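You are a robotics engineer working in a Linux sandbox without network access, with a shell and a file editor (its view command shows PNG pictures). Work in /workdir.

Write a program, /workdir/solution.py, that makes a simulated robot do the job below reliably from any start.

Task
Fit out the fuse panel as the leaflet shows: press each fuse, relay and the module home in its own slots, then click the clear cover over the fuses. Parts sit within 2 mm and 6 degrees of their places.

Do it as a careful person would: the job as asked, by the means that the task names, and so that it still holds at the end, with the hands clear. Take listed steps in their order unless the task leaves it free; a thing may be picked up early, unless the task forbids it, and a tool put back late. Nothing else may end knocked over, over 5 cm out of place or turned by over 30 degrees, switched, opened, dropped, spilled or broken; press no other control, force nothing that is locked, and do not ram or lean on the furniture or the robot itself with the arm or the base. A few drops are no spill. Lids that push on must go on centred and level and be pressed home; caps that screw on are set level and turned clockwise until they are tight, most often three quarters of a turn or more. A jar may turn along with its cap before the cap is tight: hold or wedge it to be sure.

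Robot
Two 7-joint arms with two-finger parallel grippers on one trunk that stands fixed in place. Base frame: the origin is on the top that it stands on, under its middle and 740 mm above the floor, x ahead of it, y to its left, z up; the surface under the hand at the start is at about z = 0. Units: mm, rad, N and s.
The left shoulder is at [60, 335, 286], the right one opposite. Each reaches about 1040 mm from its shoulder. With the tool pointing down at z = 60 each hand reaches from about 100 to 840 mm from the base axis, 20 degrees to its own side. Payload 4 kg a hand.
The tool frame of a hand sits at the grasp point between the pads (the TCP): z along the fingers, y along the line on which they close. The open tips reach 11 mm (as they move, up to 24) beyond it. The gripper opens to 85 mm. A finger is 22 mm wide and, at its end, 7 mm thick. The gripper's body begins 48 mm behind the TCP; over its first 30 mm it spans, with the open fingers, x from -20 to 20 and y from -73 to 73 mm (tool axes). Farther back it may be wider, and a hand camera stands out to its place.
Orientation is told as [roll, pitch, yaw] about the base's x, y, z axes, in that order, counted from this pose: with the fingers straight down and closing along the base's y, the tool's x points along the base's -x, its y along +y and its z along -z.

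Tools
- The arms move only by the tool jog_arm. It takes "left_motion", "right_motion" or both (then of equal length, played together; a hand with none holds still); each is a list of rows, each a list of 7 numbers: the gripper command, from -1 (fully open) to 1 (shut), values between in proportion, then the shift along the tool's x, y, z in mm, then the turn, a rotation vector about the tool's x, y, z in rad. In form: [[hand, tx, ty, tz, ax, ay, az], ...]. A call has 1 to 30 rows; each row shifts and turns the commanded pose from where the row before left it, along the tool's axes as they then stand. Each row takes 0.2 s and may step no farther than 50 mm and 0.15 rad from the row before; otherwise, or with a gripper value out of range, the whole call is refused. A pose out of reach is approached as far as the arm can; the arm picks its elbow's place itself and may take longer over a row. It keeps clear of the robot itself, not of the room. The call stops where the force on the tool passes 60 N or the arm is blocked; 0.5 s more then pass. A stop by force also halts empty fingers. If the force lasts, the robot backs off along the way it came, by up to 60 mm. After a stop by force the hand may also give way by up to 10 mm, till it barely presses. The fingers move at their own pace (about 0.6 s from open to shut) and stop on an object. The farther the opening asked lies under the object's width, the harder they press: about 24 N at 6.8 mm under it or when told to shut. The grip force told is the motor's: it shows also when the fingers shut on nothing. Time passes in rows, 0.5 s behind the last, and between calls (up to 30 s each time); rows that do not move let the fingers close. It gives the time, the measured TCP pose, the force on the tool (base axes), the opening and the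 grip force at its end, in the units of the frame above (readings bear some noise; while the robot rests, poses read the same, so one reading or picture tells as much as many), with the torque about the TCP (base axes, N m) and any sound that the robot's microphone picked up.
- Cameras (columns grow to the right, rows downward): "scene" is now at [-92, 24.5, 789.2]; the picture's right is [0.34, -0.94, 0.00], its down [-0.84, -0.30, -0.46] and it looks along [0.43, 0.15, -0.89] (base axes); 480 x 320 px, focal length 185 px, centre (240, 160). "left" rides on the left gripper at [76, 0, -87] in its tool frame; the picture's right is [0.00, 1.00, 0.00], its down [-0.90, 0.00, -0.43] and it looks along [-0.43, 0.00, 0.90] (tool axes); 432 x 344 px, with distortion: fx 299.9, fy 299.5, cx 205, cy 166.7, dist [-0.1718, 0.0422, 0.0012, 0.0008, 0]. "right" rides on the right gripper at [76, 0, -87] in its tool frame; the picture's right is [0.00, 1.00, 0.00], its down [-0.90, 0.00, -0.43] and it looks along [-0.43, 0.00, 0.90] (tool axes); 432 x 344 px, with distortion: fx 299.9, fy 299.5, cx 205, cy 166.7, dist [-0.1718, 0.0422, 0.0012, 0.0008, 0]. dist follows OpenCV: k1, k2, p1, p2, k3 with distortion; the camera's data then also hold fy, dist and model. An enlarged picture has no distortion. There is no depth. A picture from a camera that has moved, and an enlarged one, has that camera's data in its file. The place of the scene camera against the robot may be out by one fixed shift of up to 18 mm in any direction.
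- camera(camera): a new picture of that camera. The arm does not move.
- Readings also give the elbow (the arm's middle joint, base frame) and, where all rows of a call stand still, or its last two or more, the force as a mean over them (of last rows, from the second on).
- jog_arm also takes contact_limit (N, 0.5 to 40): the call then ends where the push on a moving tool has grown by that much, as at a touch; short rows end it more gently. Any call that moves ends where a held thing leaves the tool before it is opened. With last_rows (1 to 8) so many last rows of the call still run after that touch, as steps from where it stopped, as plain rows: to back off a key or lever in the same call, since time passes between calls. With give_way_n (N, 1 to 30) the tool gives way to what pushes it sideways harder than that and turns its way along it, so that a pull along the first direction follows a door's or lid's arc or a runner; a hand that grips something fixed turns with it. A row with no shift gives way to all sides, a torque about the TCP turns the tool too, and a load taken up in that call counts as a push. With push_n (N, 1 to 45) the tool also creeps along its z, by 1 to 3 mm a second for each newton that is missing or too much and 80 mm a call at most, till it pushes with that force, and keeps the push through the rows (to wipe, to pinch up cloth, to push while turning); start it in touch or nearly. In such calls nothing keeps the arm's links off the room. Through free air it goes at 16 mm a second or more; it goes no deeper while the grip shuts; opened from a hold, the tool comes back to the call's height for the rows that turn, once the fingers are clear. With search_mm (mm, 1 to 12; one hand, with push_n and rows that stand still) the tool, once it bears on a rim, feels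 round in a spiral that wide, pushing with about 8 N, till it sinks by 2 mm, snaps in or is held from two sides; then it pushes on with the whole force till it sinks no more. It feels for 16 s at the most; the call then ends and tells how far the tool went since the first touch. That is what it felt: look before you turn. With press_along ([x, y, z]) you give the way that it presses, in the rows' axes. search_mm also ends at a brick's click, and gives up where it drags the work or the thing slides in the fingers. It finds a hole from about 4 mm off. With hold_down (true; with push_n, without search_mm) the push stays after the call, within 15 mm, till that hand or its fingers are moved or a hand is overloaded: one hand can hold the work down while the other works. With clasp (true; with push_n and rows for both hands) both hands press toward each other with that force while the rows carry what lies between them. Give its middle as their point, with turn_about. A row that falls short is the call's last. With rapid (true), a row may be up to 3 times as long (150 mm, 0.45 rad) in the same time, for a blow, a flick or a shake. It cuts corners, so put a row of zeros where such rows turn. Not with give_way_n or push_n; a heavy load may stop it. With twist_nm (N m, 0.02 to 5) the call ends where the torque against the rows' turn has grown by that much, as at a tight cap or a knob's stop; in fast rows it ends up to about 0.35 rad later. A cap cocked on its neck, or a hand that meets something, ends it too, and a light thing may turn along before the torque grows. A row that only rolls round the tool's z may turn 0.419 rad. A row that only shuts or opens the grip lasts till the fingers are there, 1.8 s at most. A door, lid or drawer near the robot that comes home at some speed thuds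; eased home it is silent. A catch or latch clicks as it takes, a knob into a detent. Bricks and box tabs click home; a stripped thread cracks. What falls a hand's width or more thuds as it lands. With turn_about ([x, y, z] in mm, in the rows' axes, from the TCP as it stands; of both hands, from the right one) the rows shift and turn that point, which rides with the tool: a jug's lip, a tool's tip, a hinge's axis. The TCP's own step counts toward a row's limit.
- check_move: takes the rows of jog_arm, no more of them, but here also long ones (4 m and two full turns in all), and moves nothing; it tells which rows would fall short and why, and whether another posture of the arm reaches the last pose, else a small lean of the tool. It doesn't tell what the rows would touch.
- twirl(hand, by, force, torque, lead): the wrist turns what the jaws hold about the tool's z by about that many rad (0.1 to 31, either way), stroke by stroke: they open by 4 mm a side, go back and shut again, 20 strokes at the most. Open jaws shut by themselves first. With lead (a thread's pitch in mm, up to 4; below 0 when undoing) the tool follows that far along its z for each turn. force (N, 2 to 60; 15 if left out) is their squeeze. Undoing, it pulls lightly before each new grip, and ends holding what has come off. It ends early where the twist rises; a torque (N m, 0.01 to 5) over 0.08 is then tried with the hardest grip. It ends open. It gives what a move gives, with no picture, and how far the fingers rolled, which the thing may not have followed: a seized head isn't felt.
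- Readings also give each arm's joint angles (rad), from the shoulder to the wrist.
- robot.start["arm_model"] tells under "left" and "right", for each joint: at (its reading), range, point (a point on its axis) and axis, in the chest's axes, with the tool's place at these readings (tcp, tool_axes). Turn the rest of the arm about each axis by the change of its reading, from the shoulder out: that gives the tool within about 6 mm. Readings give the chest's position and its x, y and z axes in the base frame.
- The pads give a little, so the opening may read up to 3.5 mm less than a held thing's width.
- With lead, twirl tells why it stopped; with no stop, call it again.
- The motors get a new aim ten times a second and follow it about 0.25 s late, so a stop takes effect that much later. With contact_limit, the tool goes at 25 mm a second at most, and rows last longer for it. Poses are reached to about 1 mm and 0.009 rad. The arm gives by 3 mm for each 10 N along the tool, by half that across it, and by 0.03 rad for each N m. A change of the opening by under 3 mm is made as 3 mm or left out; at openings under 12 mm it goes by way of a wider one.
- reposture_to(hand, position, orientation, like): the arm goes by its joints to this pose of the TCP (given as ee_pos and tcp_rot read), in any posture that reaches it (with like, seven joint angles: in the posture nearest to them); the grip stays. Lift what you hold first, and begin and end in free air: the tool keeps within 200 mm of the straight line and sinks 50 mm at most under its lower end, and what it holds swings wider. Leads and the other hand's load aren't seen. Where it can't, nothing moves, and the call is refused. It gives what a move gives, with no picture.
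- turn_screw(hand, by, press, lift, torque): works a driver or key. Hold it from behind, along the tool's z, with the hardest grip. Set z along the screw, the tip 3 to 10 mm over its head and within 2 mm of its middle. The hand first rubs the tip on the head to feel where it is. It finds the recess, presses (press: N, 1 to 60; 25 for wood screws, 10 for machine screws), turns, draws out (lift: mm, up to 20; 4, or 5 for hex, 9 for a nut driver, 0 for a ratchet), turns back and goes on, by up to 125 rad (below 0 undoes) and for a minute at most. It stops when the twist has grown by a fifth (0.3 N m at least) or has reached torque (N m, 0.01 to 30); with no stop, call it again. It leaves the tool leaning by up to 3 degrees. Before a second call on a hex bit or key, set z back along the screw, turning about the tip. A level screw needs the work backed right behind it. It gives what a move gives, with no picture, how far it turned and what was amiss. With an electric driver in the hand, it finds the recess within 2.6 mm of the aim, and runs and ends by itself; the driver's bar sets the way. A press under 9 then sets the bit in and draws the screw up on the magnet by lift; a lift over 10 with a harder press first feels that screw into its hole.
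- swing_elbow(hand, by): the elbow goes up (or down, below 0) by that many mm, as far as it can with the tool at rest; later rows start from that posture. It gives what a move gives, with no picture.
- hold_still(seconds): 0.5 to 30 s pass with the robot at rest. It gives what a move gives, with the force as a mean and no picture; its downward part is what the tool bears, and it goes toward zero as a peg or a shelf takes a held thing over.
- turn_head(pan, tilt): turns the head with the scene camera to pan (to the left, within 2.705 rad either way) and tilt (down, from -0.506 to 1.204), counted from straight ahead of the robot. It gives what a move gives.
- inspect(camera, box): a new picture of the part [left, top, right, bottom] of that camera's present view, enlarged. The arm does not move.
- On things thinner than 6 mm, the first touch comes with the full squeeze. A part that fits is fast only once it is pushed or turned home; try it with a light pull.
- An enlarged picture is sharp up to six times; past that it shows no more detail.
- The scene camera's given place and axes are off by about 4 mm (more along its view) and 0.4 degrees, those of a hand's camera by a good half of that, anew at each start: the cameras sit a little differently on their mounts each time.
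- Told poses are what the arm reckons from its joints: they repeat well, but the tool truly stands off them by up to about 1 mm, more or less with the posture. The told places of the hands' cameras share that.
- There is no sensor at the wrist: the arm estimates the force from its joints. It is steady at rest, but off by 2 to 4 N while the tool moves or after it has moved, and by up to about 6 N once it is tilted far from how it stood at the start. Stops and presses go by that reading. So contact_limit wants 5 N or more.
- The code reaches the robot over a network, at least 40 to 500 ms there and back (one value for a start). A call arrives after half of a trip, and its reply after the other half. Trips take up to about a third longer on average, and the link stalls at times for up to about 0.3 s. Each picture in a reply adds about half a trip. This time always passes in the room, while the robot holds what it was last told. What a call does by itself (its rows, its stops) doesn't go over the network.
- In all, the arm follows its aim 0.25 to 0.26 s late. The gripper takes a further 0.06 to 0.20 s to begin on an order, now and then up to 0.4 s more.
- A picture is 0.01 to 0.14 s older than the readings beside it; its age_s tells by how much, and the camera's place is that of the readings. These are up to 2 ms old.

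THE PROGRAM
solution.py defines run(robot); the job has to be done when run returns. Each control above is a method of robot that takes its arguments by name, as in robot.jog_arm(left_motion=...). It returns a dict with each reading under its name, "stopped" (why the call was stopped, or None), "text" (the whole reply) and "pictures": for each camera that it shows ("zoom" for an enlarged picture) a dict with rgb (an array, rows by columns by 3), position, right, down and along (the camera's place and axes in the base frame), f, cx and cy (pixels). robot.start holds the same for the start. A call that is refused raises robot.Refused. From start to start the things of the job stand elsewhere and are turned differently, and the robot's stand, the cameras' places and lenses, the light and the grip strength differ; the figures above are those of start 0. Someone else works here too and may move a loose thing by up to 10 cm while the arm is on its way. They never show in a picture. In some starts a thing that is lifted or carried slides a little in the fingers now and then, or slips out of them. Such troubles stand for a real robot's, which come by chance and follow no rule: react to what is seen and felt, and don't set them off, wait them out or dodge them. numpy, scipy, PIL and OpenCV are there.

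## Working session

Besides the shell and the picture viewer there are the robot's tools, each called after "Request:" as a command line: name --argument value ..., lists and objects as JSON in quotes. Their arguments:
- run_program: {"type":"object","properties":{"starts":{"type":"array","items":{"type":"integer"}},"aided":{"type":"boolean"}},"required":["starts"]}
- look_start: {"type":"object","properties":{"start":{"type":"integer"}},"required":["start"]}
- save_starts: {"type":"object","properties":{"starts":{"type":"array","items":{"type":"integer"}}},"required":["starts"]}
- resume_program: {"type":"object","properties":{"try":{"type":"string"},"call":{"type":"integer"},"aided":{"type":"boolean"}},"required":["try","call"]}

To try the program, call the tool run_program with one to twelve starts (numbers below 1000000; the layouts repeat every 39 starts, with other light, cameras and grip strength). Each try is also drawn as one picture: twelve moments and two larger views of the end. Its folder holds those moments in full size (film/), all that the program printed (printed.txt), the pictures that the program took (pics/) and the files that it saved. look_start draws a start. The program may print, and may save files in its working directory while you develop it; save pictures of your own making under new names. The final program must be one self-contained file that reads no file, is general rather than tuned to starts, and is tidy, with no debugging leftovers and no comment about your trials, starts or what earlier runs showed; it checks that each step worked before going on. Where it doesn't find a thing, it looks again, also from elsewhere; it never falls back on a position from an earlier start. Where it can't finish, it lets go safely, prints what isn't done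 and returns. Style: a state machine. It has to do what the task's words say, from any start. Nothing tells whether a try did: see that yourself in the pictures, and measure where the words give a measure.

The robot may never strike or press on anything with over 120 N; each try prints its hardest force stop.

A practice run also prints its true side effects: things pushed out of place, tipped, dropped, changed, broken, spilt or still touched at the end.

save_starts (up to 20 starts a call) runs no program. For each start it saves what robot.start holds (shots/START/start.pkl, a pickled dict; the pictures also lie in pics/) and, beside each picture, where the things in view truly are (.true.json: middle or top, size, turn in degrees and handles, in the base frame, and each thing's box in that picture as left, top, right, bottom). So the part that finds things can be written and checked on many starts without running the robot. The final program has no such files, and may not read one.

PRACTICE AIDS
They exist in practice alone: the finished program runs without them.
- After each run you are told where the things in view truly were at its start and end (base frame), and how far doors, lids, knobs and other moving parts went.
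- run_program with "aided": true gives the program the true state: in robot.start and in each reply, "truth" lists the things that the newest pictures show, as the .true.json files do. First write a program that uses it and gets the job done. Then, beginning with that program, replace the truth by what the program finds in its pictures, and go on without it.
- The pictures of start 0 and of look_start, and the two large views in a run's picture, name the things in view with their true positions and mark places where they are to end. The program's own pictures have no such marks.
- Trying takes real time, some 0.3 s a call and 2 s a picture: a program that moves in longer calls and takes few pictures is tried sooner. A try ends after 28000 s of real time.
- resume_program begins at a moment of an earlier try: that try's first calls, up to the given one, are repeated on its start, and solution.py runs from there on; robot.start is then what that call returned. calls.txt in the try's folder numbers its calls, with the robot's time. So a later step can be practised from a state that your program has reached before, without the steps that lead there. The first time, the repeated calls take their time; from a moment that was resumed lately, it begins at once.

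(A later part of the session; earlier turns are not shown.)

View /workdir/runs/002_start1/pics/000_scene.png

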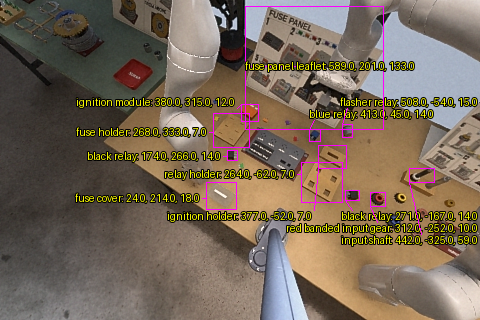

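View /workdir/runs/002_start1/pics/000_right.png

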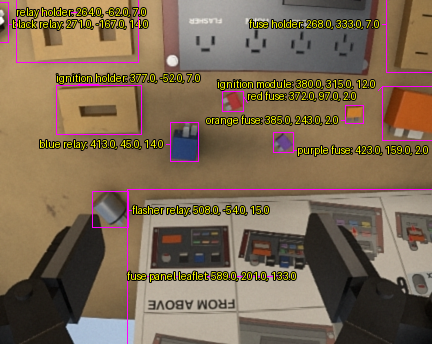

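```bash
cd /workdir; python3 - <<'E'
import json,pickle
for s in range(20):
    seen={}
    for c in ['scene','right','left']:
        d=json.load(open(f'shots/{s}/pics/000_{c}.true.json'))
        k=[k for k,v in d.items() if isinstance(v,list)][0]
        for x in d[k]:
            seen[(x['name'],tuple(x['centre']))]=x
    st=pickle.load(open(f'shots/{s}/start.pkl','rb'))
    print('START',s,st['left_ee_pos'],st['right_ee_pos'],st['head pan, tilt'], st['chest position'])
    for kk in sorted(seen):
        x=seen[kk]
        print('   ',x['name'],x['centre'],x['size'],x['yaw'],x['tilt'],{a:b for a,b in x.items() if a not in('name','centre','size','yaw','tilt','foot_top_z','box')})
E
```

```text
START 0 [425.9, 460.0, 328.2] [458.0, -45.1, 250.0] [0.346, 1.096] [-0.0, -0.0, 285.7]
    black relay [177.0, 62.0, 14.0] [28.0, 28.0, 37.0] -139.0 90 {}
    black relay [415.0, 49.0, 14.0] [28.0, 28.0, 37.0] -55.0 90 {}
    blue relay [318.0, -171.0, 14.0] [28.0, 28.0, 37.0] -49.0 90 {}
    flasher relay [450.0, 175.0, 15.0] [31.0, 31.0, 45.0] -73.0 91 {}
    fuse cover [375.0, 315.0, 18.0] [88.0, 56.0, 35.0] -84.0 0 {}
    fuse panel leaflet [599.0, 131.0, 133.0] [420.0, 193.0, 265.0] -88.0 0 {}
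    green fuse [323.0, 419.0, 2.0] [19.0, 5.0, 19.0] -74.0 87 {}
    ignition holder [377.0, -52.0, 7.0] [88.0, 52.0, 14.0] -90.0 0 {}
    ignition module [449.0, -54.0, 12.0] [58.0, 24.0, 55.0] -87.0 90 {}
    input shaft [442.0, -325.0, 59.0] [29.0, 30.0, 109.0] -90.0 0 {}
    orange fuse [389.0, 449.0, 2.0] [19.0, 5.0, 19.0] 73.0 87 {}
    red banded input gear [312.0, -252.0, 10.0] [46.0, 46.0, 19.0] -90.0 0 {}
    red fuse [446.0, 232.0, 2.0] [19.0, 5.0, 19.0] -110.0 87 {}
    relay holder [264.0, -62.0, 7.0] [108.0, 108.0, 14.0] -90.0 0 {}
    yellow banded input gear [357.0, -317.0, 10.0] [37.0, 38.0, 19.0] -90.0 0 {}
    yellow fuse [423.0, 109.0, 2.0] [19.0, 5.0, 19.0] 114.0 87 {}
START 1 [452.4, 500.3, 287.2] [370.7, 65.5, 246.2] [0.572, 1.159] [0.1, 0.0, 285.8]
    black relay [174.0, 266.0, 14.0] [28.0, 28.0, 37.0] -60.0 90 {}
    black relay [271.0, -167.0, 14.0] [28.0, 28.0, 37.0] 115.0 90 {}
    blue fuse [348.0, 468.0, 2.0] [19.0, 5.0, 19.0] -121.0 87 {}
    blue relay [413.0, 45.0, 14.0] [28.0, 28.0, 37.0] 172.0 90 {}
    flasher relay [508.0, -54.0, 15.0] [31.0, 31.0, 45.0] 127.0 91 {}
    fuse cover [24.0, 214.0, 18.0] [88.0, 56.0, 35.0] -90.0 0 {}
    fuse holder [268.0, 333.0, 7.0] [96.0, 116.0, 14.0] -90.0 0 {}
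    fuse panel leaflet [589.0, 201.0, 133.0] [420.0, 193.0, 265.0] -89.0 0 {}
    ignition holder [377.0, -52.0, 7.0] [88.0, 52.0, 14.0] -90.0 0 {}
    ignition module [380.0, 315.0, 12.0] [58.0, 24.0, 55.0] -96.0 90 {}
    input shaft [442.0, -325.0, 59.0] [29.0, 30.0, 109.0] -90.0 0 {}
    orange fuse [385.0, 243.0, 2.0] [19.0, 5.0, 19.0] -85.0 87 {}
    purple fuse [423.0, 159.0, 2.0] [19.0, 5.0, 19.0] -137.0 87 {}
    red banded input gear [312.0, -252.0, 10.0] [46.0, 46.0, 19.0] -90.0 0 {}
    red fuse [372.0, 97.0, 2.0] [19.0, 5.0, 19.0] -154.0 87 {}
    relay holder [264.0, -62.0, 7.0] [108.0, 108.0, 14.0] -90.0 0 {}
START 2 [428.7, 607.6, 310.9] [374.6, 37.5, 307.9] [0.925, 1.098] [-0.0, -0.0, 285.7]
    black relay [208.0, 0.0, 14.0] [28.0, 28.0, 37.0] -164.0 90 {}
    black relay [279.0, 25.0, 14.0] [28.0, 28.0, 37.0] 12.0 90 {}
    blue banded input gear [267.0, -122.0, 10.0] [52.0, 52.0, 19.0] -90.0 0 {}
    blue fuse [455.0, 449.0, 2.0] [19.0, 5.0, 19.0] 116.0 87 {}
    blue relay [396.0, 300.0, 14.0] [28.0, 28.0, 37.0] -153.0 90 {}
    flasher relay [142.0, 123.0, 15.0] [31.0, 31.0, 45.0] 160.0 91 {}
    fuse holder [268.0, 533.0, 7.0] [96.0, 116.0, 14.0] -90.0 0 {}
    green fuse [369.0, 376.0, 2.0] [19.0, 5.0, 19.0] -158.0 87 {}
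    ignition holder [377.0, 148.0, 7.0] [88.0, 52.0, 14.0] -90.0 0 {}
    ignition module [451.0, 167.0, 12.0] [58.0, 24.0, 55.0] 99.0 90 {}
    input shaft [442.0, -125.0, 59.0] [29.0, 30.0, 109.0] -90.0 0 {}
    output shaft [442.0, -179.0, 59.0] [22.0, 22.0, 109.0] -90.0 0 {}
    red banded input gear [312.0, -52.0, 10.0] [46.0, 46.0, 19.0] -90.0 0 {}
    relay holder [264.0, 138.0, 7.0] [108.0, 108.0, 14.0] -90.0 0 {}
    yellow banded input gear [357.0, -117.0, 10.0] [37.0, 38.0, 19.0] -90.0 0 {}
    yellow fuse [357.0, 438.0, 2.0] [19.0, 5.0, 19.0] 82.0 87 {}
START 3 [455.5, 565.1, 283.8] [375.1, 24.3, 247.2] [0.871, 1.096] [0.0, 0.1, 285.8]
    black relay [441.0, 95.0, 14.0] [28.0, 28.0, 37.0] 78.0 90 {}
    black relay [444.0, 160.0, 14.0] [28.0, 28.0, 37.0] 45.0 90 {}
    blue relay [429.0, 257.0, 14.0] [28.0, 28.0, 37.0] -146.0 90 {}
    flasher relay [142.0, 115.0, 15.0] [31.0, 31.0, 45.0] 77.0 91 {}
    fuse cover [430.0, 602.0, 18.0] [88.0, 56.0, 35.0] 114.0 0 {}
    green fuse [231.0, 226.0, 8.0] [19.0, 5.0, 19.0] 25.0 111 {}
    ignition holder [377.0, 148.0, 7.0] [88.0, 52.0, 14.0] -90.0 0 {}
    ignition module [429.0, 342.0, 12.0] [58.0, 24.0, 55.0] 102.0 90 {}
    input shaft [442.0, -125.0, 59.0] [29.0, 30.0, 109.0] -90.0 0 {}
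    orange fuse [413.0, 431.0, 2.0] [19.0, 5.0, 19.0] 16.0 87 {}
    output shaft [442.0, -179.0, 59.0] [22.0, 22.0, 109.0] -90.0 0 {}
    purple fuse [374.0, 574.0, 2.0] [19.0, 5.0, 19.0] -71.0 87 {}
    red banded input gear [312.0, -52.0, 10.0] [46.0, 46.0, 19.0] -90.0 0 {}
    relay holder [264.0, 138.0, 7.0] [108.0, 108.0, 14.0] -90.0 0 {}
    shaft block [442.0, -152.0, 12.0] [104.0, 44.0, 24.0] -90.0 0 {}
    yellow banded input gear [357.0, -117.0, 10.0] [37.0, 38.0, 19.0] -90.0 0 {}
START 4 [489.8, 391.7, 348.2] [369.3, -71.8, 345.4] [0.223, 1.201] [-0.2, 0.0, 285.8]
    black relay [55.0, -142.0, 14.0] [28.0, 28.0, 37.0] 51.0 90 {}
    black relay [84.0, -39.0, 14.0] [28.0, 28.0, 37.0] 50.0 90 {}
    blue relay [327.0, -190.0, 14.0] [28.0, 28.0, 37.0] -87.0 90 {}
    flasher relay [401.0, 3.0, 15.0] [31.0, 31.0, 45.0] -115.0 91 {}
    fuse cover [350.0, 193.0, 18.0] [88.0, 56.0, 35.0] 73.0 0 {}
    fuse holder [218.0, 283.0, 7.0] [96.0, 116.0, 14.0] -90.0 0 {}
    fuse panel leaflet [552.0, 135.0, 133.0] [420.0, 193.0, 265.0] -88.0 0 {}
    green fuse [250.0, 204.0, 6.0] [19.0, 5.0, 19.0] -128.0 97 {}
    ignition holder [327.0, -102.0, 7.0] [88.0, 52.0, 14.0] -90.0 0 {}
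    ignition module [317.0, 77.0, 12.0] [58.0, 24.0, 55.0] 85.0 90 {}
    input shaft [392.0, -375.0, 59.0] [29.0, 30.0, 109.0] -90.0 0 {}
    purple fuse [87.0, 96.0, 2.0] [19.0, 5.0, 19.0] 67.0 87 {}
    red banded input gear [262.0, -302.0, 10.0] [46.0, 46.0, 19.0] -90.0 0 {}
    red fuse [358.0, 293.0, 2.0] [19.0, 5.0, 19.0] -28.0 87 {}
    relay holder [214.0, -112.0, 7.0] [108.0, 108.0, 14.0] -90.0 0 {}
START 5 [411.1, 355.8, 339.9] [374.3, -38.1, 327.8] [0.314, 1.201] [0.0, 0.0, 285.8]
    black relay [57.0, -87.0, 14.0] [28.0, 28.0, 37.0] 177.0 90 {}
    black relay [311.0, -205.0, 14.0] [28.0, 28.0, 37.0] 93.0 90 {}
    blue fuse [321.0, 7.0, 2.0] [19.0, 5.0, 19.0] -60.0 87 {}
    blue relay [391.0, -193.0, 14.0] [28.0, 28.0, 37.0] -162.0 90 {}
    flasher relay [400.0, 134.0, 15.0] [31.0, 31.0, 45.0] -87.0 91 {}
    fuse cover [375.0, 231.0, 18.0] [88.0, 56.0, 35.0] 17.0 0 {}
    fuse holder [218.0, 283.0, 7.0] [96.0, 116.0, 14.0] -90.0 0 {}
    fuse panel leaflet [558.0, -12.0, 133.0] [420.0, 193.0, 265.0] -88.0 0 {}
    green fuse [476.0, 240.0, 2.0] [19.0, 5.0, 19.0] 98.0 87 {}
    ignition holder [327.0, -102.0, 7.0] [88.0, 52.0, 14.0] -90.0 0 {}
    ignition module [387.0, 34.0, 12.0] [58.0, 24.0, 55.0] -132.0 90 {}
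    input shaft [392.0, -375.0, 59.0] [29.0, 30.0, 109.0] -90.0 0 {}
    orange fuse [406.0, 344.0, 2.0] [19.0, 5.0, 19.0] 117.0 87 {}
    red banded input gear [262.0, -302.0, 10.0] [46.0, 46.0, 19.0] -90.0 0 {}
    relay holder [214.0, -112.0, 7.0] [108.0, 108.0, 14.0] -90.0 0 {}
    yellow fuse [334.0, 94.0, 2.0] [19.0, 5.0, 19.0] 168.0 87 {}
START 6 [437.2, 474.9, 320.5] [373.0, 49.3, 321.3] [0.511, 1.038] [-0.0, 0.1, 285.8]
    black relay [376.0, 63.0, 14.0] [28.0, 28.0, 37.0] 150.0 90 {}
    black relay [446.0, 149.0, 14.0] [28.0, 28.0, 37.0] 54.0 90 {}
    blue relay [177.0, 89.0, 14.0] [28.0, 28.0, 37.0] 81.0 90 {}
    flasher relay [462.0, 256.0, 15.0] [31.0, 31.0, 45.0] 103.0 91 {}
    fuse cover [388.0, 450.0, 18.0] [88.0, 56.0, 35.0] 99.0 0 {}
    fuse holder [268.0, 533.0, 7.0] [96.0, 116.0, 14.0] -90.0 0 {}
    fuse panel leaflet [611.0, 346.0, 133.0] [420.0, 193.0, 265.0] -85.0 0 {}
    ignition holder [377.0, 148.0, 7.0] [88.0, 52.0, 14.0] -90.0 0 {}
    ignition module [405.0, 249.0, 12.0] [58.0, 24.0, 55.0] -75.0 90 {}
    input shaft [442.0, -125.0, 59.0] [29.0, 30.0, 109.0] -90.0 0 {}
    orange fuse [406.0, 345.0, 2.0] [19.0, 5.0, 19.0] -131.0 87 {}
    output shaft [442.0, -179.0, 59.0] [22.0, 22.0, 109.0] -90.0 0 {}
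    red banded input gear [312.0, -52.0, 10.0] [46.0, 46.0, 19.0] -90.0 0 {}
    relay holder [264.0, 138.0, 7.0] [108.0, 108.0, 14.0] -90.0 0 {}
    yellow banded input gear [357.0, -117.0, 10.0] [37.0, 38.0, 19.0] -90.0 0 {}
    yellow fuse [356.0, 530.0, 2.0] [19.0, 5.0, 19.0] 107.0 87 {}
START 7 [372.8, -50.8, 344.5] [390.9, -476.5, 305.2] [-0.232, 1.201] [0.1, -0.0, 285.8]
    black relay [83.0, -219.0, 14.0] [28.0, 28.0, 37.0] -76.0 90 {}
    black relay [311.0, -219.0, 14.0] [28.0, 28.0, 37.0] 22.0 90 {}
    blue fuse [21.0, -140.0, 2.0] [19.0, 5.0, 19.0] 3.0 87 {}
    blue relay [406.0, -223.0, 14.0] [28.0, 28.0, 37.0] 90.0 90 {}
    flasher relay [304.0, -286.0, 15.0] [31.0, 31.0, 45.0] -151.0 91 {}
    fuse cover [371.0, 114.0, 18.0] [88.0, 56.0, 35.0] 18.0 0 {}
    green fuse [372.0, 16.0, 2.0] [19.0, 5.0, 19.0] -52.0 87 {}
    ignition holder [314.0, -401.0, 7.0] [88.0, 52.0, 14.0] -86.0 0 {}
    ignition module [314.0, -401.0, 31.0] [58.0, 24.0, 55.0] -86.0 0 {}
    input shaft [392.0, -675.0, 59.0] [29.0, 30.0, 109.0] -90.0 0 {}
    orange fuse [367.0, -267.0, 2.0] [19.0, 5.0, 19.0] -171.0 87 {}
    output shaft [392.0, -729.0, 59.0] [22.0, 22.0, 109.0] -90.0 0 {}
    red banded input gear [262.0, -602.0, 10.0] [46.0, 46.0, 19.0] -90.0 0 {}
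    red fuse [224.0, 126.0, 2.0] [19.0, 5.0, 19.0] -45.0 87 {}
    relay holder [214.0, -412.0, 7.0] [108.0, 108.0, 14.0] -90.0 0 {}
    yellow fuse [379.0, -85.0, 2.0] [19.0, 5.0, 19.0] -142.0 87 {}
START 8 [483.0, 399.9, 297.1] [375.8, 7.1, 299.6] [0.328, 1.19] [-0.1, 0.0, 285.8]
    black relay [286.0, -169.0, 14.0] [28.0, 28.0, 37.0] -114.0 90 {}
    black relay [445.0, -44.0, 14.0] [28.0, 28.0, 37.0] -128.0 90 {}
    blue relay [227.0, -163.0, 14.0] [28.0, 28.0, 37.0] -147.0 90 {}
    flasher relay [418.0, 55.0, 15.0] [31.0, 31.0, 45.0] -141.0 91 {}
    fuse cover [428.0, 314.0, 18.0] [88.0, 56.0, 35.0] 146.0 0 {}
    fuse holder [268.0, 333.0, 7.0] [96.0, 116.0, 14.0] -90.0 0 {}
    fuse panel leaflet [612.0, 98.0, 133.0] [420.0, 193.0, 265.0] -94.0 0 {}
    ignition holder [377.0, -52.0, 7.0] [88.0, 52.0, 14.0] -90.0 0 {}
    ignition module [445.0, 211.0, 12.0] [58.0, 24.0, 55.0] 54.0 90 {}
    input shaft [442.0, -325.0, 59.0] [29.0, 30.0, 109.0] -90.0 0 {}
    red banded input gear [312.0, -252.0, 10.0] [46.0, 46.0, 19.0] -90.0 0 {}
    red fuse [418.0, 131.0, 2.0] [19.0, 5.0, 19.0] 73.0 87 {}
    relay holder [264.0, -62.0, 7.0] [108.0, 108.0, 14.0] -90.0 0 {}
    yellow banded input gear [357.0, -317.0, 10.0] [37.0, 38.0, 19.0] -90.0 0 {}
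START 9 [428.2, 168.1, 330.3] [489.2, -237.2, 297.3] [0.279, 1.063] [0.1, -0.1, 285.7]
    black relay [133.0, -35.0, 14.0] [28.0, 28.0, 37.0] -95.0 90 {}
    black relay [467.0, -79.0, 14.0] [28.0, 28.0, 37.0] 41.0 90 {}
    blue fuse [463.0, 160.0, 2.0] [19.0, 5.0, 19.0] -109.0 87 {}
    blue relay [399.0, 142.0, 14.0] [28.0, 28.0, 37.0] 114.0 90 {}
    flasher relay [460.0, -164.0, 15.0] [31.0, 31.0, 45.0] 179.0 91 {}
    fuse cover [402.0, 227.0, 18.0] [88.0, 56.0, 35.0] -5.0 0 {}
    fuse panel leaflet [612.0, 25.0, 133.0] [420.0, 193.0, 265.0] -89.0 0 {}
    green fuse [351.0, 440.0, 2.0] [19.0, 5.0, 19.0] -110.0 87 {}
    ignition module [220.0, -207.0, 12.0] [58.0, 24.0, 55.0] -64.0 90 {}
    input shaft [442.0, -325.0, 59.0] [29.0, 30.0, 109.0] -90.0 0 {}
    output shaft [442.0, -379.0, 59.0] [22.0, 22.0, 109.0] -90.0 0 {}
    purple fuse [468.0, 306.0, 2.0] [19.0, 5.0, 19.0] 87.0 87 {}
    red fuse [413.0, 63.0, 2.0] [19.0, 5.0, 19.0] -169.0 87 {}
    shaft block [442.0, -352.0, 12.0] [104.0, 44.0, 24.0] -90.0 0 {}
    yellow banded input gear [357.0, -317.0, 10.0] [37.0, 38.0, 19.0] -90.0 0 {}
    yellow fuse [383.0, 25.0, 2.0] [19.0, 5.0, 19.0] -144.0 87 {}
START 10 [521.5, 542.5, 255.8] [374.4, -40.7, 303.2] [0.08, 1.124] [-0.0, 0.0, 285.7]
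    black relay [134.0, -173.0, 14.0] [28.0, 28.0, 37.0] -87.0 90 {}
    black relay [135.0, -67.0, 14.0] [28.0, 28.0, 37.0] -107.0 90 {}
    blue banded input gear [267.0, -322.0, 10.0] [52.0, 52.0, 19.0] -90.0 0 {}
    blue relay [365.0, -175.0, 14.0] [28.0, 28.0, 37.0] -68.0 90 {}
    flasher relay [413.0, 37.0, 15.0] [31.0, 31.0, 45.0] -74.0 91 {}
    fuse cover [389.0, 229.0, 18.0] [88.0, 56.0, 35.0] -165.0 0 {}
    fuse holder [268.0, 333.0, 7.0] [96.0, 116.0, 14.0] -90.0 0 {}
    fuse panel leaflet [612.0, 233.0, 133.0] [420.0, 193.0, 265.0] -86.0 0 {}
    ignition holder [377.0, -52.0, 7.0] [88.0, 52.0, 14.0] -90.0 0 {}
    ignition module [441.0, 127.0, 12.0] [58.0, 24.0, 55.0] -41.0 90 {}
    input shaft [442.0, -325.0, 59.0] [29.0, 30.0, 109.0] -90.0 0 {}
    output shaft [442.0, -379.0, 59.0] [22.0, 22.0, 109.0] -90.0 0 {}
    red banded input gear [312.0, -252.0, 10.0] [46.0, 46.0, 19.0] -90.0 0 {}
    relay holder [264.0, -62.0, 7.0] [108.0, 108.0, 14.0] -90.0 0 {}
    yellow banded input gear [357.0, -317.0, 10.0] [37.0, 38.0, 19.0] -90.0 0 {}
    yellow fuse [387.0, 340.0, 2.0] [19.0, 5.0, 19.0] 65.0 87 {}
START 11 [433.9, 587.4, 249.3] [373.0, 50.4, 320.2] [0.696, 0.981] [0.1, -0.0, 285.7]
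    black relay [434.0, 272.0, 14.0] [28.0, 28.0, 37.0] -3.0 90 {}
    black relay [460.0, 139.0, 14.0] [28.0, 28.0, 37.0] 105.0 90 {}
    blue relay [462.0, 208.0, 14.0] [28.0, 28.0, 37.0] -53.0 90 {}
    flasher relay [444.0, 400.0, 15.0] [31.0, 31.0, 45.0] 108.0 91 {}
    fuse holder [268.0, 533.0, 7.0] [96.0, 116.0, 14.0] -90.0 0 {}
    fuse panel leaflet [615.0, 446.0, 133.0] [420.0, 193.0, 265.0] -84.0 0 {}
    green fuse [398.0, 435.0, 2.0] [19.0, 5.0, 19.0] 149.0 87 {}
    ignition holder [377.0, 148.0, 7.0] [88.0, 52.0, 14.0] -90.0 0 {}
    ignition module [375.0, 354.0, 12.0] [58.0, 24.0, 55.0] -98.0 90 {}
    input shaft [442.0, -125.0, 59.0] [29.0, 30.0, 109.0] -90.0 0 {}
    orange fuse [309.0, 618.0, 2.0] [19.0, 5.0, 19.0] 140.0 87 {}
    output shaft [442.0, -179.0, 59.0] [22.0, 22.0, 109.0] -90.0 0 {}
    purple fuse [433.0, 568.0, 2.0] [19.0, 5.0, 19.0] 103.0 87 {}
    red banded input gear [312.0, -52.0, 10.0] [46.0, 46.0, 19.0] -90.0 0 {}
    red fuse [385.0, 216.0, 2.0] [19.0, 5.0, 19.0] -157.0 87 {}
    relay holder [264.0, 138.0, 7.0] [108.0, 108.0, 14.0] -90.0 0 {}
START 12 [419.7, 624.5, 261.8] [373.4, 41.0, 281.2] [0.852, 1.185] [-0.0, -0.1, 285.7]
    black relay [129.0, -108.0, 14.0] [28.0, 28.0, 37.0] 1.0 90 {}
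    black relay [360.0, 103.0, 14.0] [28.0, 28.0, 37.0] 163.0 90 {}
    blue fuse [291.0, 73.0, 6.0] [19.0, 5.0, 19.0] 100.0 111 {}
    blue relay [65.0, -102.0, 14.0] [28.0, 28.0, 37.0] -110.0 90 {}
    flasher relay [314.0, 195.0, 15.0] [31.0, 31.0, 45.0] -25.0 91 {}
    fuse holder [218.0, 383.0, 7.0] [96.0, 116.0, 14.0] -90.0 0 {}
    fuse panel leaflet [545.0, 110.0, 133.0] [420.0, 193.0, 265.0] -89.0 0 {}
    ignition holder [327.0, -2.0, 7.0] [88.0, 52.0, 14.0] -90.0 0 {}
    ignition module [396.0, 179.0, 12.0] [58.0, 24.0, 55.0] 132.0 90 {}
    input shaft [392.0, -275.0, 59.0] [29.0, 30.0, 109.0] -90.0 0 {}
    orange fuse [307.0, 234.0, 2.0] [19.0, 5.0, 19.0] 170.0 87 {}
    purple fuse [324.0, 288.0, 2.0] [19.0, 5.0, 19.0] 171.0 87 {}
    red banded input gear [262.0, -202.0, 10.0] [46.0, 46.0, 19.0] -90.0 0 {}
    red fuse [360.0, 403.0, 2.0] [19.0, 5.0, 19.0] -168.0 87 {}
    relay holder [214.0, -12.0, 7.0] [108.0, 108.0, 14.0] -90.0 0 {}
    yellow banded input gear [307.0, -267.0, 10.0] [37.0, 38.0, 19.0] -90.0 0 {}
START 13 [418.1, 480.6, 312.1] [370.6, 65.2, 335.8] [0.531, 1.11] [-0.3, 0.0, 286.1]
    black relay [171.0, 125.0, 14.0] [28.0, 28.0, 37.0] -162.0 90 {}
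    black relay [345.0, 24.0, 14.0] [28.0, 28.0, 37.0] -152.0 90 {}
    blue fuse [436.0, 519.0, 2.0] [19.0, 5.0, 19.0] -136.0 87 {}
    blue relay [430.0, 245.0, 14.0] [28.0, 28.0, 37.0] 174.0 90 {}
    flasher relay [366.0, 219.0, 15.0] [31.0, 31.0, 45.0] -57.0 91 {}
    fuse cover [442.0, 393.0, 18.0] [88.0, 56.0, 35.0] -91.0 0 {}
    fuse holder [268.0, 533.0, 7.0] [96.0, 116.0, 14.0] -90.0 0 {}
    fuse panel leaflet [607.0, 420.0, 133.0] [420.0, 193.0, 265.0] -96.0 0 {}
    ignition holder [377.0, 148.0, 7.0] [88.0, 52.0, 14.0] -90.0 0 {}
    ignition module [44.0, 174.0, 12.0] [58.0, 24.0, 55.0] 111.0 90 {}
    input shaft [442.0, -125.0, 59.0] [29.0, 30.0, 109.0] -90.0 0 {}
    orange fuse [363.0, 455.0, 2.0] [19.0, 5.0, 19.0] 128.0 87 {}
    red banded input gear [312.0, -52.0, 10.0] [46.0, 46.0, 19.0] -90.0 0 {}
    red fuse [301.0, 628.0, 2.0] [19.0, 5.0, 19.0] -21.0 87 {}
    relay holder [264.0, 138.0, 7.0] [108.0, 108.0, 14.0] -90.0 0 {}
    yellow fuse [436.0, 463.0, 2.0] [19.0, 5.0, 19.0] -156.0 87 {}
START 14 [495.1, 475.0, 294.3] [376.1, -4.7, 288.8] [0.283, 1.108] [-0.0, -0.0, 285.9]
    black relay [174.0, -184.0, 14.0] [28.0, 28.0, 37.0] -169.0 90 {}
    black relay [381.0, 157.0, 14.0] [28.0, 28.0, 37.0] 143.0 90 {}
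    blue fuse [246.0, 92.0, 18.0] [19.0, 5.0, 19.0] 90.0 11 {}
    blue relay [430.0, 33.0, 14.0] [28.0, 28.0, 37.0] 37.0 90 {}
    flasher relay [372.0, 65.0, 15.0] [31.0, 31.0, 45.0] -176.0 91 {}
    fuse cover [390.0, 266.0, 18.0] [88.0, 56.0, 35.0] 45.0 0 {}
    fuse holder [268.0, 333.0, 7.0] [96.0, 116.0, 14.0] -90.0 0 {}
    fuse panel leaflet [623.0, 168.0, 133.0] [420.0, 193.0, 265.0] -94.0 0 {}
    green fuse [485.0, 224.0, 2.0] [19.0, 5.0, 19.0] -10.0 87 {}
    ignition holder [377.0, -52.0, 7.0] [88.0, 52.0, 14.0] -90.0 0 {}
    ignition module [461.0, 149.0, 12.0] [58.0, 24.0, 55.0] 99.0 90 {}
    input shaft [442.0, -325.0, 59.0] [29.0, 30.0, 109.0] -90.0 0 {}
    orange fuse [466.0, 290.0, 2.0] [19.0, 5.0, 19.0] 121.0 87 {}
    red banded input gear [312.0, -252.0, 10.0] [46.0, 46.0, 19.0] -90.0 0 {}
    red fuse [395.0, 453.0, 2.0] [19.0, 5.0, 19.0] 115.0 87 {}
    relay holder [264.0, -62.0, 7.0] [108.0, 108.0, 14.0] -90.0 0 {}
START 15 [456.9, 429.9, 344.7] [375.1, 26.4, 305.5] [0.278, 1.147] [0.0, -0.1, 285.8]
    black relay [79.0, -75.0, 14.0] [28.0, 28.0, 37.0] -92.0 90 {}
    black relay [368.0, -141.0, 14.0] [28.0, 28.0, 37.0] 24.0 90 {}
    blue relay [473.0, 0.0, 14.0] [28.0, 28.0, 37.0] 162.0 90 {}
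    flasher relay [474.0, -80.0, 15.0] [31.0, 31.0, 45.0] -39.0 91 {}
    fuse cover [424.0, 257.0, 18.0] [88.0, 56.0, 35.0] 178.0 0 {}
    fuse holder [268.0, 333.0, 7.0] [96.0, 116.0, 14.0] -90.0 0 {}
    fuse panel leaflet [634.0, 195.0, 133.0] [420.0, 193.0, 265.0] -89.0 0 {}
    ignition holder [377.0, -52.0, 7.0] [88.0, 52.0, 14.0] -90.0 0 {}
    ignition module [456.0, 122.0, 12.0] [58.0, 24.0, 55.0] -114.0 90 {}
    input shaft [442.0, -325.0, 59.0] [29.0, 30.0, 109.0] -90.0 0 {}
    purple fuse [362.0, 392.0, 2.0] [19.0, 5.0, 19.0] 87.0 87 {}
    red banded input gear [312.0, -252.0, 10.0] [46.0, 46.0, 19.0] -90.0 0 {}
    relay holder [264.0, -62.0, 7.0] [108.0, 108.0, 14.0] -90.0 0 {}
START 16 [497.8, 564.6, 245.6] [375.3, 21.0, 295.3] [0.744, 1.107] [0.1, -0.1, 285.9]
    black relay [95.0, 102.0, 14.0] [28.0, 28.0, 37.0] 77.0 90 {}
    black relay [466.0, 174.0, 14.0] [28.0, 28.0, 37.0] -88.0 90 {}
    blue fuse [381.0, 304.0, 2.0] [19.0, 5.0, 19.0] -137.0 87 {}
    blue relay [455.0, 106.0, 14.0] [28.0, 28.0, 37.0] 74.0 90 {}
    flasher relay [470.0, 319.0, 15.0] [31.0, 31.0, 45.0] -54.0 91 {}
    fuse holder [268.0, 433.0, 7.0] [96.0, 116.0, 14.0] -90.0 0 {}
    fuse panel leaflet [622.0, 195.0, 133.0] [420.0, 193.0, 265.0] -92.0 0 {}
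    ignition holder [377.0, 48.0, 7.0] [88.0, 52.0, 14.0] -90.0 0 {}
    ignition module [387.0, 250.0, 12.0] [58.0, 24.0, 55.0] -175.0 90 {}
    input shaft [442.0, -225.0, 59.0] [29.0, 30.0, 109.0] -90.0 0 {}
    orange fuse [498.0, 261.0, 2.0] [19.0, 5.0, 19.0] -117.0 87 {}
    purple fuse [363.0, 423.0, 2.0] [19.0, 5.0, 19.0] -26.0 87 {}
    red banded input gear [312.0, -152.0, 10.0] [46.0, 46.0, 19.0] -90.0 0 {}
    red fuse [302.0, 130.0, 8.0] [19.0, 5.0, 19.0] 16.0 97 {}
    relay holder [264.0, 38.0, 7.0] [108.0, 108.0, 14.0] -90.0 0 {}
    yellow banded input gear [357.0, -217.0, 10.0] [37.0, 38.0, 19.0] -90.0 0 {}
START 17 [389.1, 491.9, 301.2] [375.4, -18.9, 339.1] [0.559, 1.201] [-0.1, -0.1, 286.0]
    black relay [188.0, 62.0, 15.0] [28.0, 28.0, 37.0] -169.0 81 {}
    black relay [383.0, 33.0, 14.0] [28.0, 28.0, 37.0] -154.0 90 {}
    blue fuse [290.0, 481.0, 2.0] [19.0, 5.0, 19.0] 38.0 87 {}
    blue relay [364.0, -179.0, 14.0] [28.0, 28.0, 37.0] -120.0 90 {}
    flasher relay [496.0, 114.0, 15.0] [31.0, 31.0, 45.0] -19.0 91 {}
    fuse cover [453.0, 204.0, 18.0] [88.0, 56.0, 35.0] -92.0 0 {}
    fuse holder [268.0, 333.0, 7.0] [96.0, 116.0, 14.0] -90.0 0 {}
    fuse panel leaflet [630.0, 186.0, 133.0] [420.0, 193.0, 265.0] -89.0 0 {}
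    green fuse [249.0, 454.0, 2.0] [19.0, 5.0, 19.0] 165.0 87 {}
    ignition holder [377.0, -52.0, 7.0] [88.0, 52.0, 14.0] -90.0 0 {}
    ignition module [476.0, -25.0, 12.0] [58.0, 24.0, 55.0] 83.0 90 {}
    input shaft [442.0, -325.0, 59.0] [29.0, 30.0, 109.0] -90.0 0 {}
    orange fuse [401.0, 104.0, 2.0] [19.0, 5.0, 19.0] 59.0 87 {}
    red banded input gear [312.0, -252.0, 10.0] [46.0, 46.0, 19.0] -90.0 0 {}
    relay holder [264.0, -62.0, 7.0] [108.0, 108.0, 14.0] -90.0 0 {}
    yellow fuse [418.0, 382.0, 2.0] [19.0, 5.0, 19.0] 75.0 87 {}
START 18 [438.1, 323.0, 261.1] [372.4, -58.3, 312.8] [0.136, 1.201] [-0.2, 0.1, 285.7]
    black relay [243.0, -194.0, 14.0] [28.0, 28.0, 37.0] -159.0 90 {}
    black relay [378.0, 151.0, 14.0] [28.0, 28.0, 37.0] 41.0 90 {}
    blue relay [440.0, 109.0, 14.0] [28.0, 28.0, 37.0] 75.0 90 {}
    flasher relay [89.0, -20.0, 15.0] [31.0, 31.0, 45.0] -17.0 91 {}
    fuse cover [444.0, 384.0, 18.0] [88.0, 56.0, 35.0] 166.0 0 {}
    fuse holder [268.0, 333.0, 7.0] [96.0, 116.0, 14.0] -90.0 0 {}
    fuse panel leaflet [604.0, 85.0, 133.0] [420.0, 193.0, 265.0] -97.0 0 {}
    green fuse [382.0, 461.0, 2.0] [19.0, 5.0, 19.0] 134.0 87 {}
    ignition holder [377.0, -52.0, 7.0] [88.0, 52.0, 14.0] -90.0 0 {}
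    ignition module [393.0, -173.0, 12.0] [58.0, 24.0, 55.0] -66.0 90 {}
    input shaft [442.0, -325.0, 59.0] [29.0, 30.0, 109.0] -90.0 0 {}
    purple fuse [426.0, 196.0, 2.0] [19.0, 5.0, 19.0] -116.0 87 {}
    red banded input gear [312.0, -252.0, 10.0] [46.0, 46.0, 19.0] -90.0 0 {}
    relay holder [264.0, -62.0, 7.0] [108.0, 108.0, 14.0] -90.0 0 {}
    yellow banded input gear [357.0, -317.0, 10.0] [37.0, 38.0, 19.0] -90.0 0 {}
    yellow fuse [461.0, 41.0, 2.0] [19.0, 5.0, 19.0] -141.0 87 {}
START 19 [446.6, 439.2, 281.7] [375.8, 20.9, 245.3] [0.29, 1.201] [-0.2, 0.0, 285.7]
    black relay [401.0, 96.0, 14.0] [28.0, 28.0, 37.0] -167.0 90 {}
    black relay [427.0, 155.0, 14.0] [28.0, 28.0, 37.0] 22.0 90 {}
    blue fuse [455.0, 57.0, 2.0] [19.0, 5.0, 19.0] -4.0 87 {}
    blue relay [109.0, 52.0, 14.0] [28.0, 28.0, 37.0] 64.0 90 {}
    flasher relay [453.0, -22.0, 15.0] [31.0, 31.0, 45.0] 114.0 91 {}
    fuse cover [447.0, 342.0, 18.0] [88.0, 56.0, 35.0] 81.0 0 {}
    fuse holder [268.0, 333.0, 7.0] [96.0, 116.0, 14.0] -90.0 0 {}
    fuse panel leaflet [597.0, 148.0, 133.0] [420.0, 193.0, 265.0] -90.0 0 {}
    green fuse [374.0, 150.0, 2.0] [19.0, 5.0, 19.0] -173.0 87 {}
    ignition holder [377.0, -52.0, 7.0] [88.0, 52.0, 14.0] -90.0 0 {}
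    ignition module [418.0, -153.0, 12.0] [58.0, 24.0, 55.0] 47.0 90 {}
    input shaft [442.0, -325.0, 59.0] [29.0, 30.0, 109.0] -90.0 0 {}
    orange fuse [386.0, 252.0, 2.0] [19.0, 5.0, 19.0] 45.0 87 {}
    red banded input gear [312.0, -252.0, 10.0] [46.0, 46.0, 19.0] -90.0 0 {}
    relay holder [264.0, -62.0, 7.0] [108.0, 108.0, 14.0] -90.0 0 {}
    yellow banded input gear [357.0, -317.0, 10.0] [37.0, 38.0, 19.0] -90.0 0 {}
```

```bash
cd /workdir; cat > solution.py <<'E'
import numpy as np
from PIL import Image
def run(robot):
    r=robot.inspect(camera='scene',box=[220,55,320,145])
    print(r.keys()); print({k:(v if k!='rgb' else v.shape) for k,v in r['pictures']['zoom'].items()}); print(r['text'])
    r=robot.inspect(camera='scene',box=[200,125,320,205])
    r=robot.inspect(camera='scene',box=[220,55,300,108])
    r=robot.inspect(camera='right',box=[162,135,432,344])
    print({k:(v if k!='rgb' else v.shape) for k,v in r['pictures']['zoom'].items()})
    r=robot.inspect(camera='right',box=[265,35,365,95])
    print({k:(v if k!='rgb' else v.shape) for k,v in r['pictures']['zoom'].items()})
    r=robot.inspect(camera='right',box=[0,0,432,344])
    print({k:(v if k!='rgb' else v.shape) for k,v in r['pictures']['zoom'].items()})
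    r=robot.jog_arm(right_motion=[[-1,0,0,-10,0,0,0]])
    print(r['text']); print(r.keys(), r['pictures'].keys())
E
```

```text
(no output)
```

Request:
run_program --starts '[0]' --aided true

```text
start 0: the program ran to its end; ended at 1 s after 7 calls; force stops 0; side effects: none; picture: runs/003_start0/film.png
truly, at the start (base frame, mm): red fuse middle [446.0, 232.0, 2.0], turned -110.0 degrees; orange fuse middle [389.0, 449.0, 2.0], turned 73.0 degrees; green fuse middle [323.0, 419.0, 2.0], turned -74.0 degrees; yellow fuse middle [423.0, 109.0, 2.0], turned 114.0 degrees; black relay middle [415.0, 49.0, 14.0], turned -55.0 degrees; blue relay middle [318.0, -171.0, 14.0], turned -49.0 degrees; black relay middle [177.0, 62.0, 14.0], turned -139.0 degrees; flasher relay middle [450.0, 175.0, 15.0], turned -73.0 degrees; ignition module middle [449.0, -54.0, 12.0], turned -87.0 degrees; fuse cover middle [375.0, 315.0, 18.0], turned -84.0 degrees; ignition holder middle [377.0, -52.0, 7.0], turned -90.0 degrees; fuse panel leaflet middle [599.0, 131.0, 133.0], turned -88.0 degrees; relay holder middle [264.0, -62.0, 7.0], turned -90.0 degrees; input shaft middle [442.0, -325.0, 59.0], turned -90.0 degrees; red banded input gear middle [312.0, -252.0, 10.0], turned -90.0 degrees; yellow banded input gear middle [357.0, -317.0, 10.0], turned -90.0 degrees
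truly, at the end (base frame, mm): red fuse middle [446.0, 232.0, 2.0], turned -110.0 degrees; orange fuse middle [389.0, 449.0, 2.0], turned 73.0 degrees; green fuse middle [323.0, 419.0, 2.0], turned -74.0 degrees; yellow fuse middle [423.0, 109.0, 2.0], turned 114.0 degrees; black relay middle [415.0, 49.0, 14.0], turned -55.0 degrees; blue relay middle [318.0, -171.0, 14.0], turned -49.0 degrees; black relay middle [177.0, 62.0, 14.0], turned -139.0 degrees; flasher relay middle [450.0, 175.0, 15.0], turned -73.0 degrees; ignition module middle [449.0, -54.0, 12.0], turned -87.0 degrees; fuse cover middle [375.0, 315.0, 18.0], turned -84.0 degrees; ignition holder middle [377.0, -52.0, 7.0], turned -90.0 degrees; fuse panel leaflet middle [599.0, 131.0, 133.0], turned -88.0 degrees; relay holder middle [264.0, -62.0, 7.0], turned -90.0 degrees; input shaft middle [442.0, -325.0, 59.0], turned -90.0 degrees; red banded input gear middle [312.0, -252.0, 10.0], turned -90.0 degrees; fuse holder middle [268.0, 333.0, 7.0], turned -90.0 degrees
dict_keys(['stopped', 'text', '3.56 times; it has an f, cx and cy of its own', 'truth', 'pictures'])
{'position': array([-92. ,  24.4, 789.2]), 'right': array([ 0.3379, -0.9412,  0.    ]), 'down': array([-0.8367, -0.3004, -0.4578]), 'along': array([ 0.4309,  0.1547, -0.889 ]), 'f': 658.5, 'cx': 133.3, 'cy': 373.3, 'age_s': 0.03, 'rgb': (320, 480, 3)}
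3.56 times; it has an f, cx and cy of its own
{'position': array([382.5, -44.7, 336.4]), 'right': array([3.3e-03, 1.0e+00, 9.0e-04]), 'down': array([ 0.9021, -0.0034,  0.4315]), 'along': array([ 4.315e-01, -7.000e-04, -9.021e-01]), 'f': 415.6, 'cx': 63.7, 'cy': 52.3, 'age_s': 0.048, 'rgb': (343, 432, 3)}
{'position': array([382.5, -44.7, 336.4]), 'right': array([3.4e-03, 1.0e+00, 8.0e-04]), 'down': array([ 0.9021, -0.0034,  0.4314]), 'along': array([ 4.314e-01, -8.000e-04, -9.022e-01]), 'f': 1139.8, 'cx': -231.9, 'cy': 584.4, 'age_s': 0.024, 'rgb': (343, 432, 3)}
{'position': array([382.5, -44.7, 336.4]), 'right': array([3.4e-03, 1.0e+00, 7.0e-04]), 'down': array([ 0.9022, -0.0034,  0.4314]), 'along': array([ 4.314e-01, -8.000e-04, -9.022e-01]), 'f': 254.9, 'cx': 204.1, 'cy': 166.6, 'age_s': 0.044, 'rgb': (343, 432, 3)}
time_s: 1.4
left_ee_pos: [425.7, 460.2, 328.2]
left_tcp_rot: [0.0, 0.0, -0.002]
left_ft_force: [0.1, 0.4, 0.1]
left_moment: [-0.01, 0.02, 0.02]
left_grip_width: 85.2
left_finger_force: 0.0
left_joint angles: [-0.024, 0.192, 0.398, 1.587, -0.075, 1.377, -2.712]
left_elbow: [142.1, 338.2, 698.1]
right_ee_pos: [457.7, -45.4, 260.0]
right_tcp_rot: [0.0, -0.002, -0.002]
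right_ft_force: [-0.2, -0.4, -0.4]
right_moment: [0.03, 0.08, 0.03]
right_grip_width: 85.2
right_finger_force: 0.1
right_joint angles: [0.426, 0.487, -0.309, 1.398, 0.15, 1.279, 2.395]
right_elbow: [240.0, -255.1, 659.0]
right joints allow a turn about the tool's z of: [6.283, -1.396]
chest position: [-0.0, -0.0, 285.7]
chest axes: [[1.0, 0.0, 0.0], [0.0, 1.0, 0.0], [0.0, 0.0, 1.0]]
head pan, tilt: [0.346, 1.096]
dict_keys(['stopped', 'text', 'time_s', 'left_ee_pos', 'left_tcp_rot', 'left_ft_force', 'left_moment', 'left_grip_width', 'left_finger_force', 'left_joint angles', 'left_elbow', 'right_ee_pos', 'right_tcp_rot', 'right_ft_force', 'right_moment', 'right_grip_width', 'right_finger_force', 'right_joint angles', 'right_elbow', "right joints allow a turn about the tool's z of", 'chest position', 'chest axes', 'head pan, tilt', 'truth', 'pictures']) dict_keys([])
```

```bash
cd /workdir; ls -R runs/003_start0; cat runs/003_start0/calls.txt; mkdir -p v; cat > mont.py <<'E'
import sys,cv2,numpy as np
def mont(files,out,cols=2,scale=1.0):
    ims=[cv2.imread(f) if isinstance(f,str) else f for f in files]
    ims=[cv2.resize(i,None,fx=scale,fy=scale,interpolation=cv2.INTER_CUBIC) for i in ims]
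    h=max(i.shape[0] for i in ims); w=max(i.shape[1] for i in ims)
    rows=(len(ims)+cols-1)//cols
    M=np.zeros((rows*h,cols*w,3),np.uint8)
    for k,i in enumerate(ims):
        M[k//cols*h:k//cols*h+i.shape[0],k%cols*w:k%cols*w+i.shape[1]]=i
        if isinstance(files[k],str): cv2.putText(M,files[k].split('/')[-1][:-4],(k%cols*w+2,k//cols*h+12),0,0.4,(0,255,255),1)
    cv2.imwrite(out,M)
if __name__=='__main__':
    mont(sys.argv[4:],sys.argv[1],int(sys.argv[2]),float(sys.argv[3]))
E
python3 mont.py v/a.png 2 1.6 $(ls runs/003_start0/pics/*zoom*.png)
```

```text
runs/003_start0:
calls.txt
film
film.png
pics
printed.txt
solution.py

runs/003_start0/film:
00_0s.png
01_0s.png
02_0s.png
03_0s.png
04_0s.png
05_0s.png
06_1s.png
07_1s.png
08_1s.png
09_1s.png
10_1s.png
11_1s.png

runs/003_start0/pics:
000_left.json
000_left.png
000_right.json
000_right.png
000_scene.json
000_scene.png
001_zoom.json
001_zoom.png
002_zoom.json
002_zoom.png
003_zoom.json
003_zoom.png
004_zoom.json
004_zoom.png
005_zoom.json
005_zoom.png
006_zoom.json
006_zoom.png
1 0.1 s inspect
2 0.2 s inspect
3 0.3 s inspect
4 0.4 s inspect
5 0.5 s inspect
6 0.6 s inspect
7 1.4 s jog_arm
```

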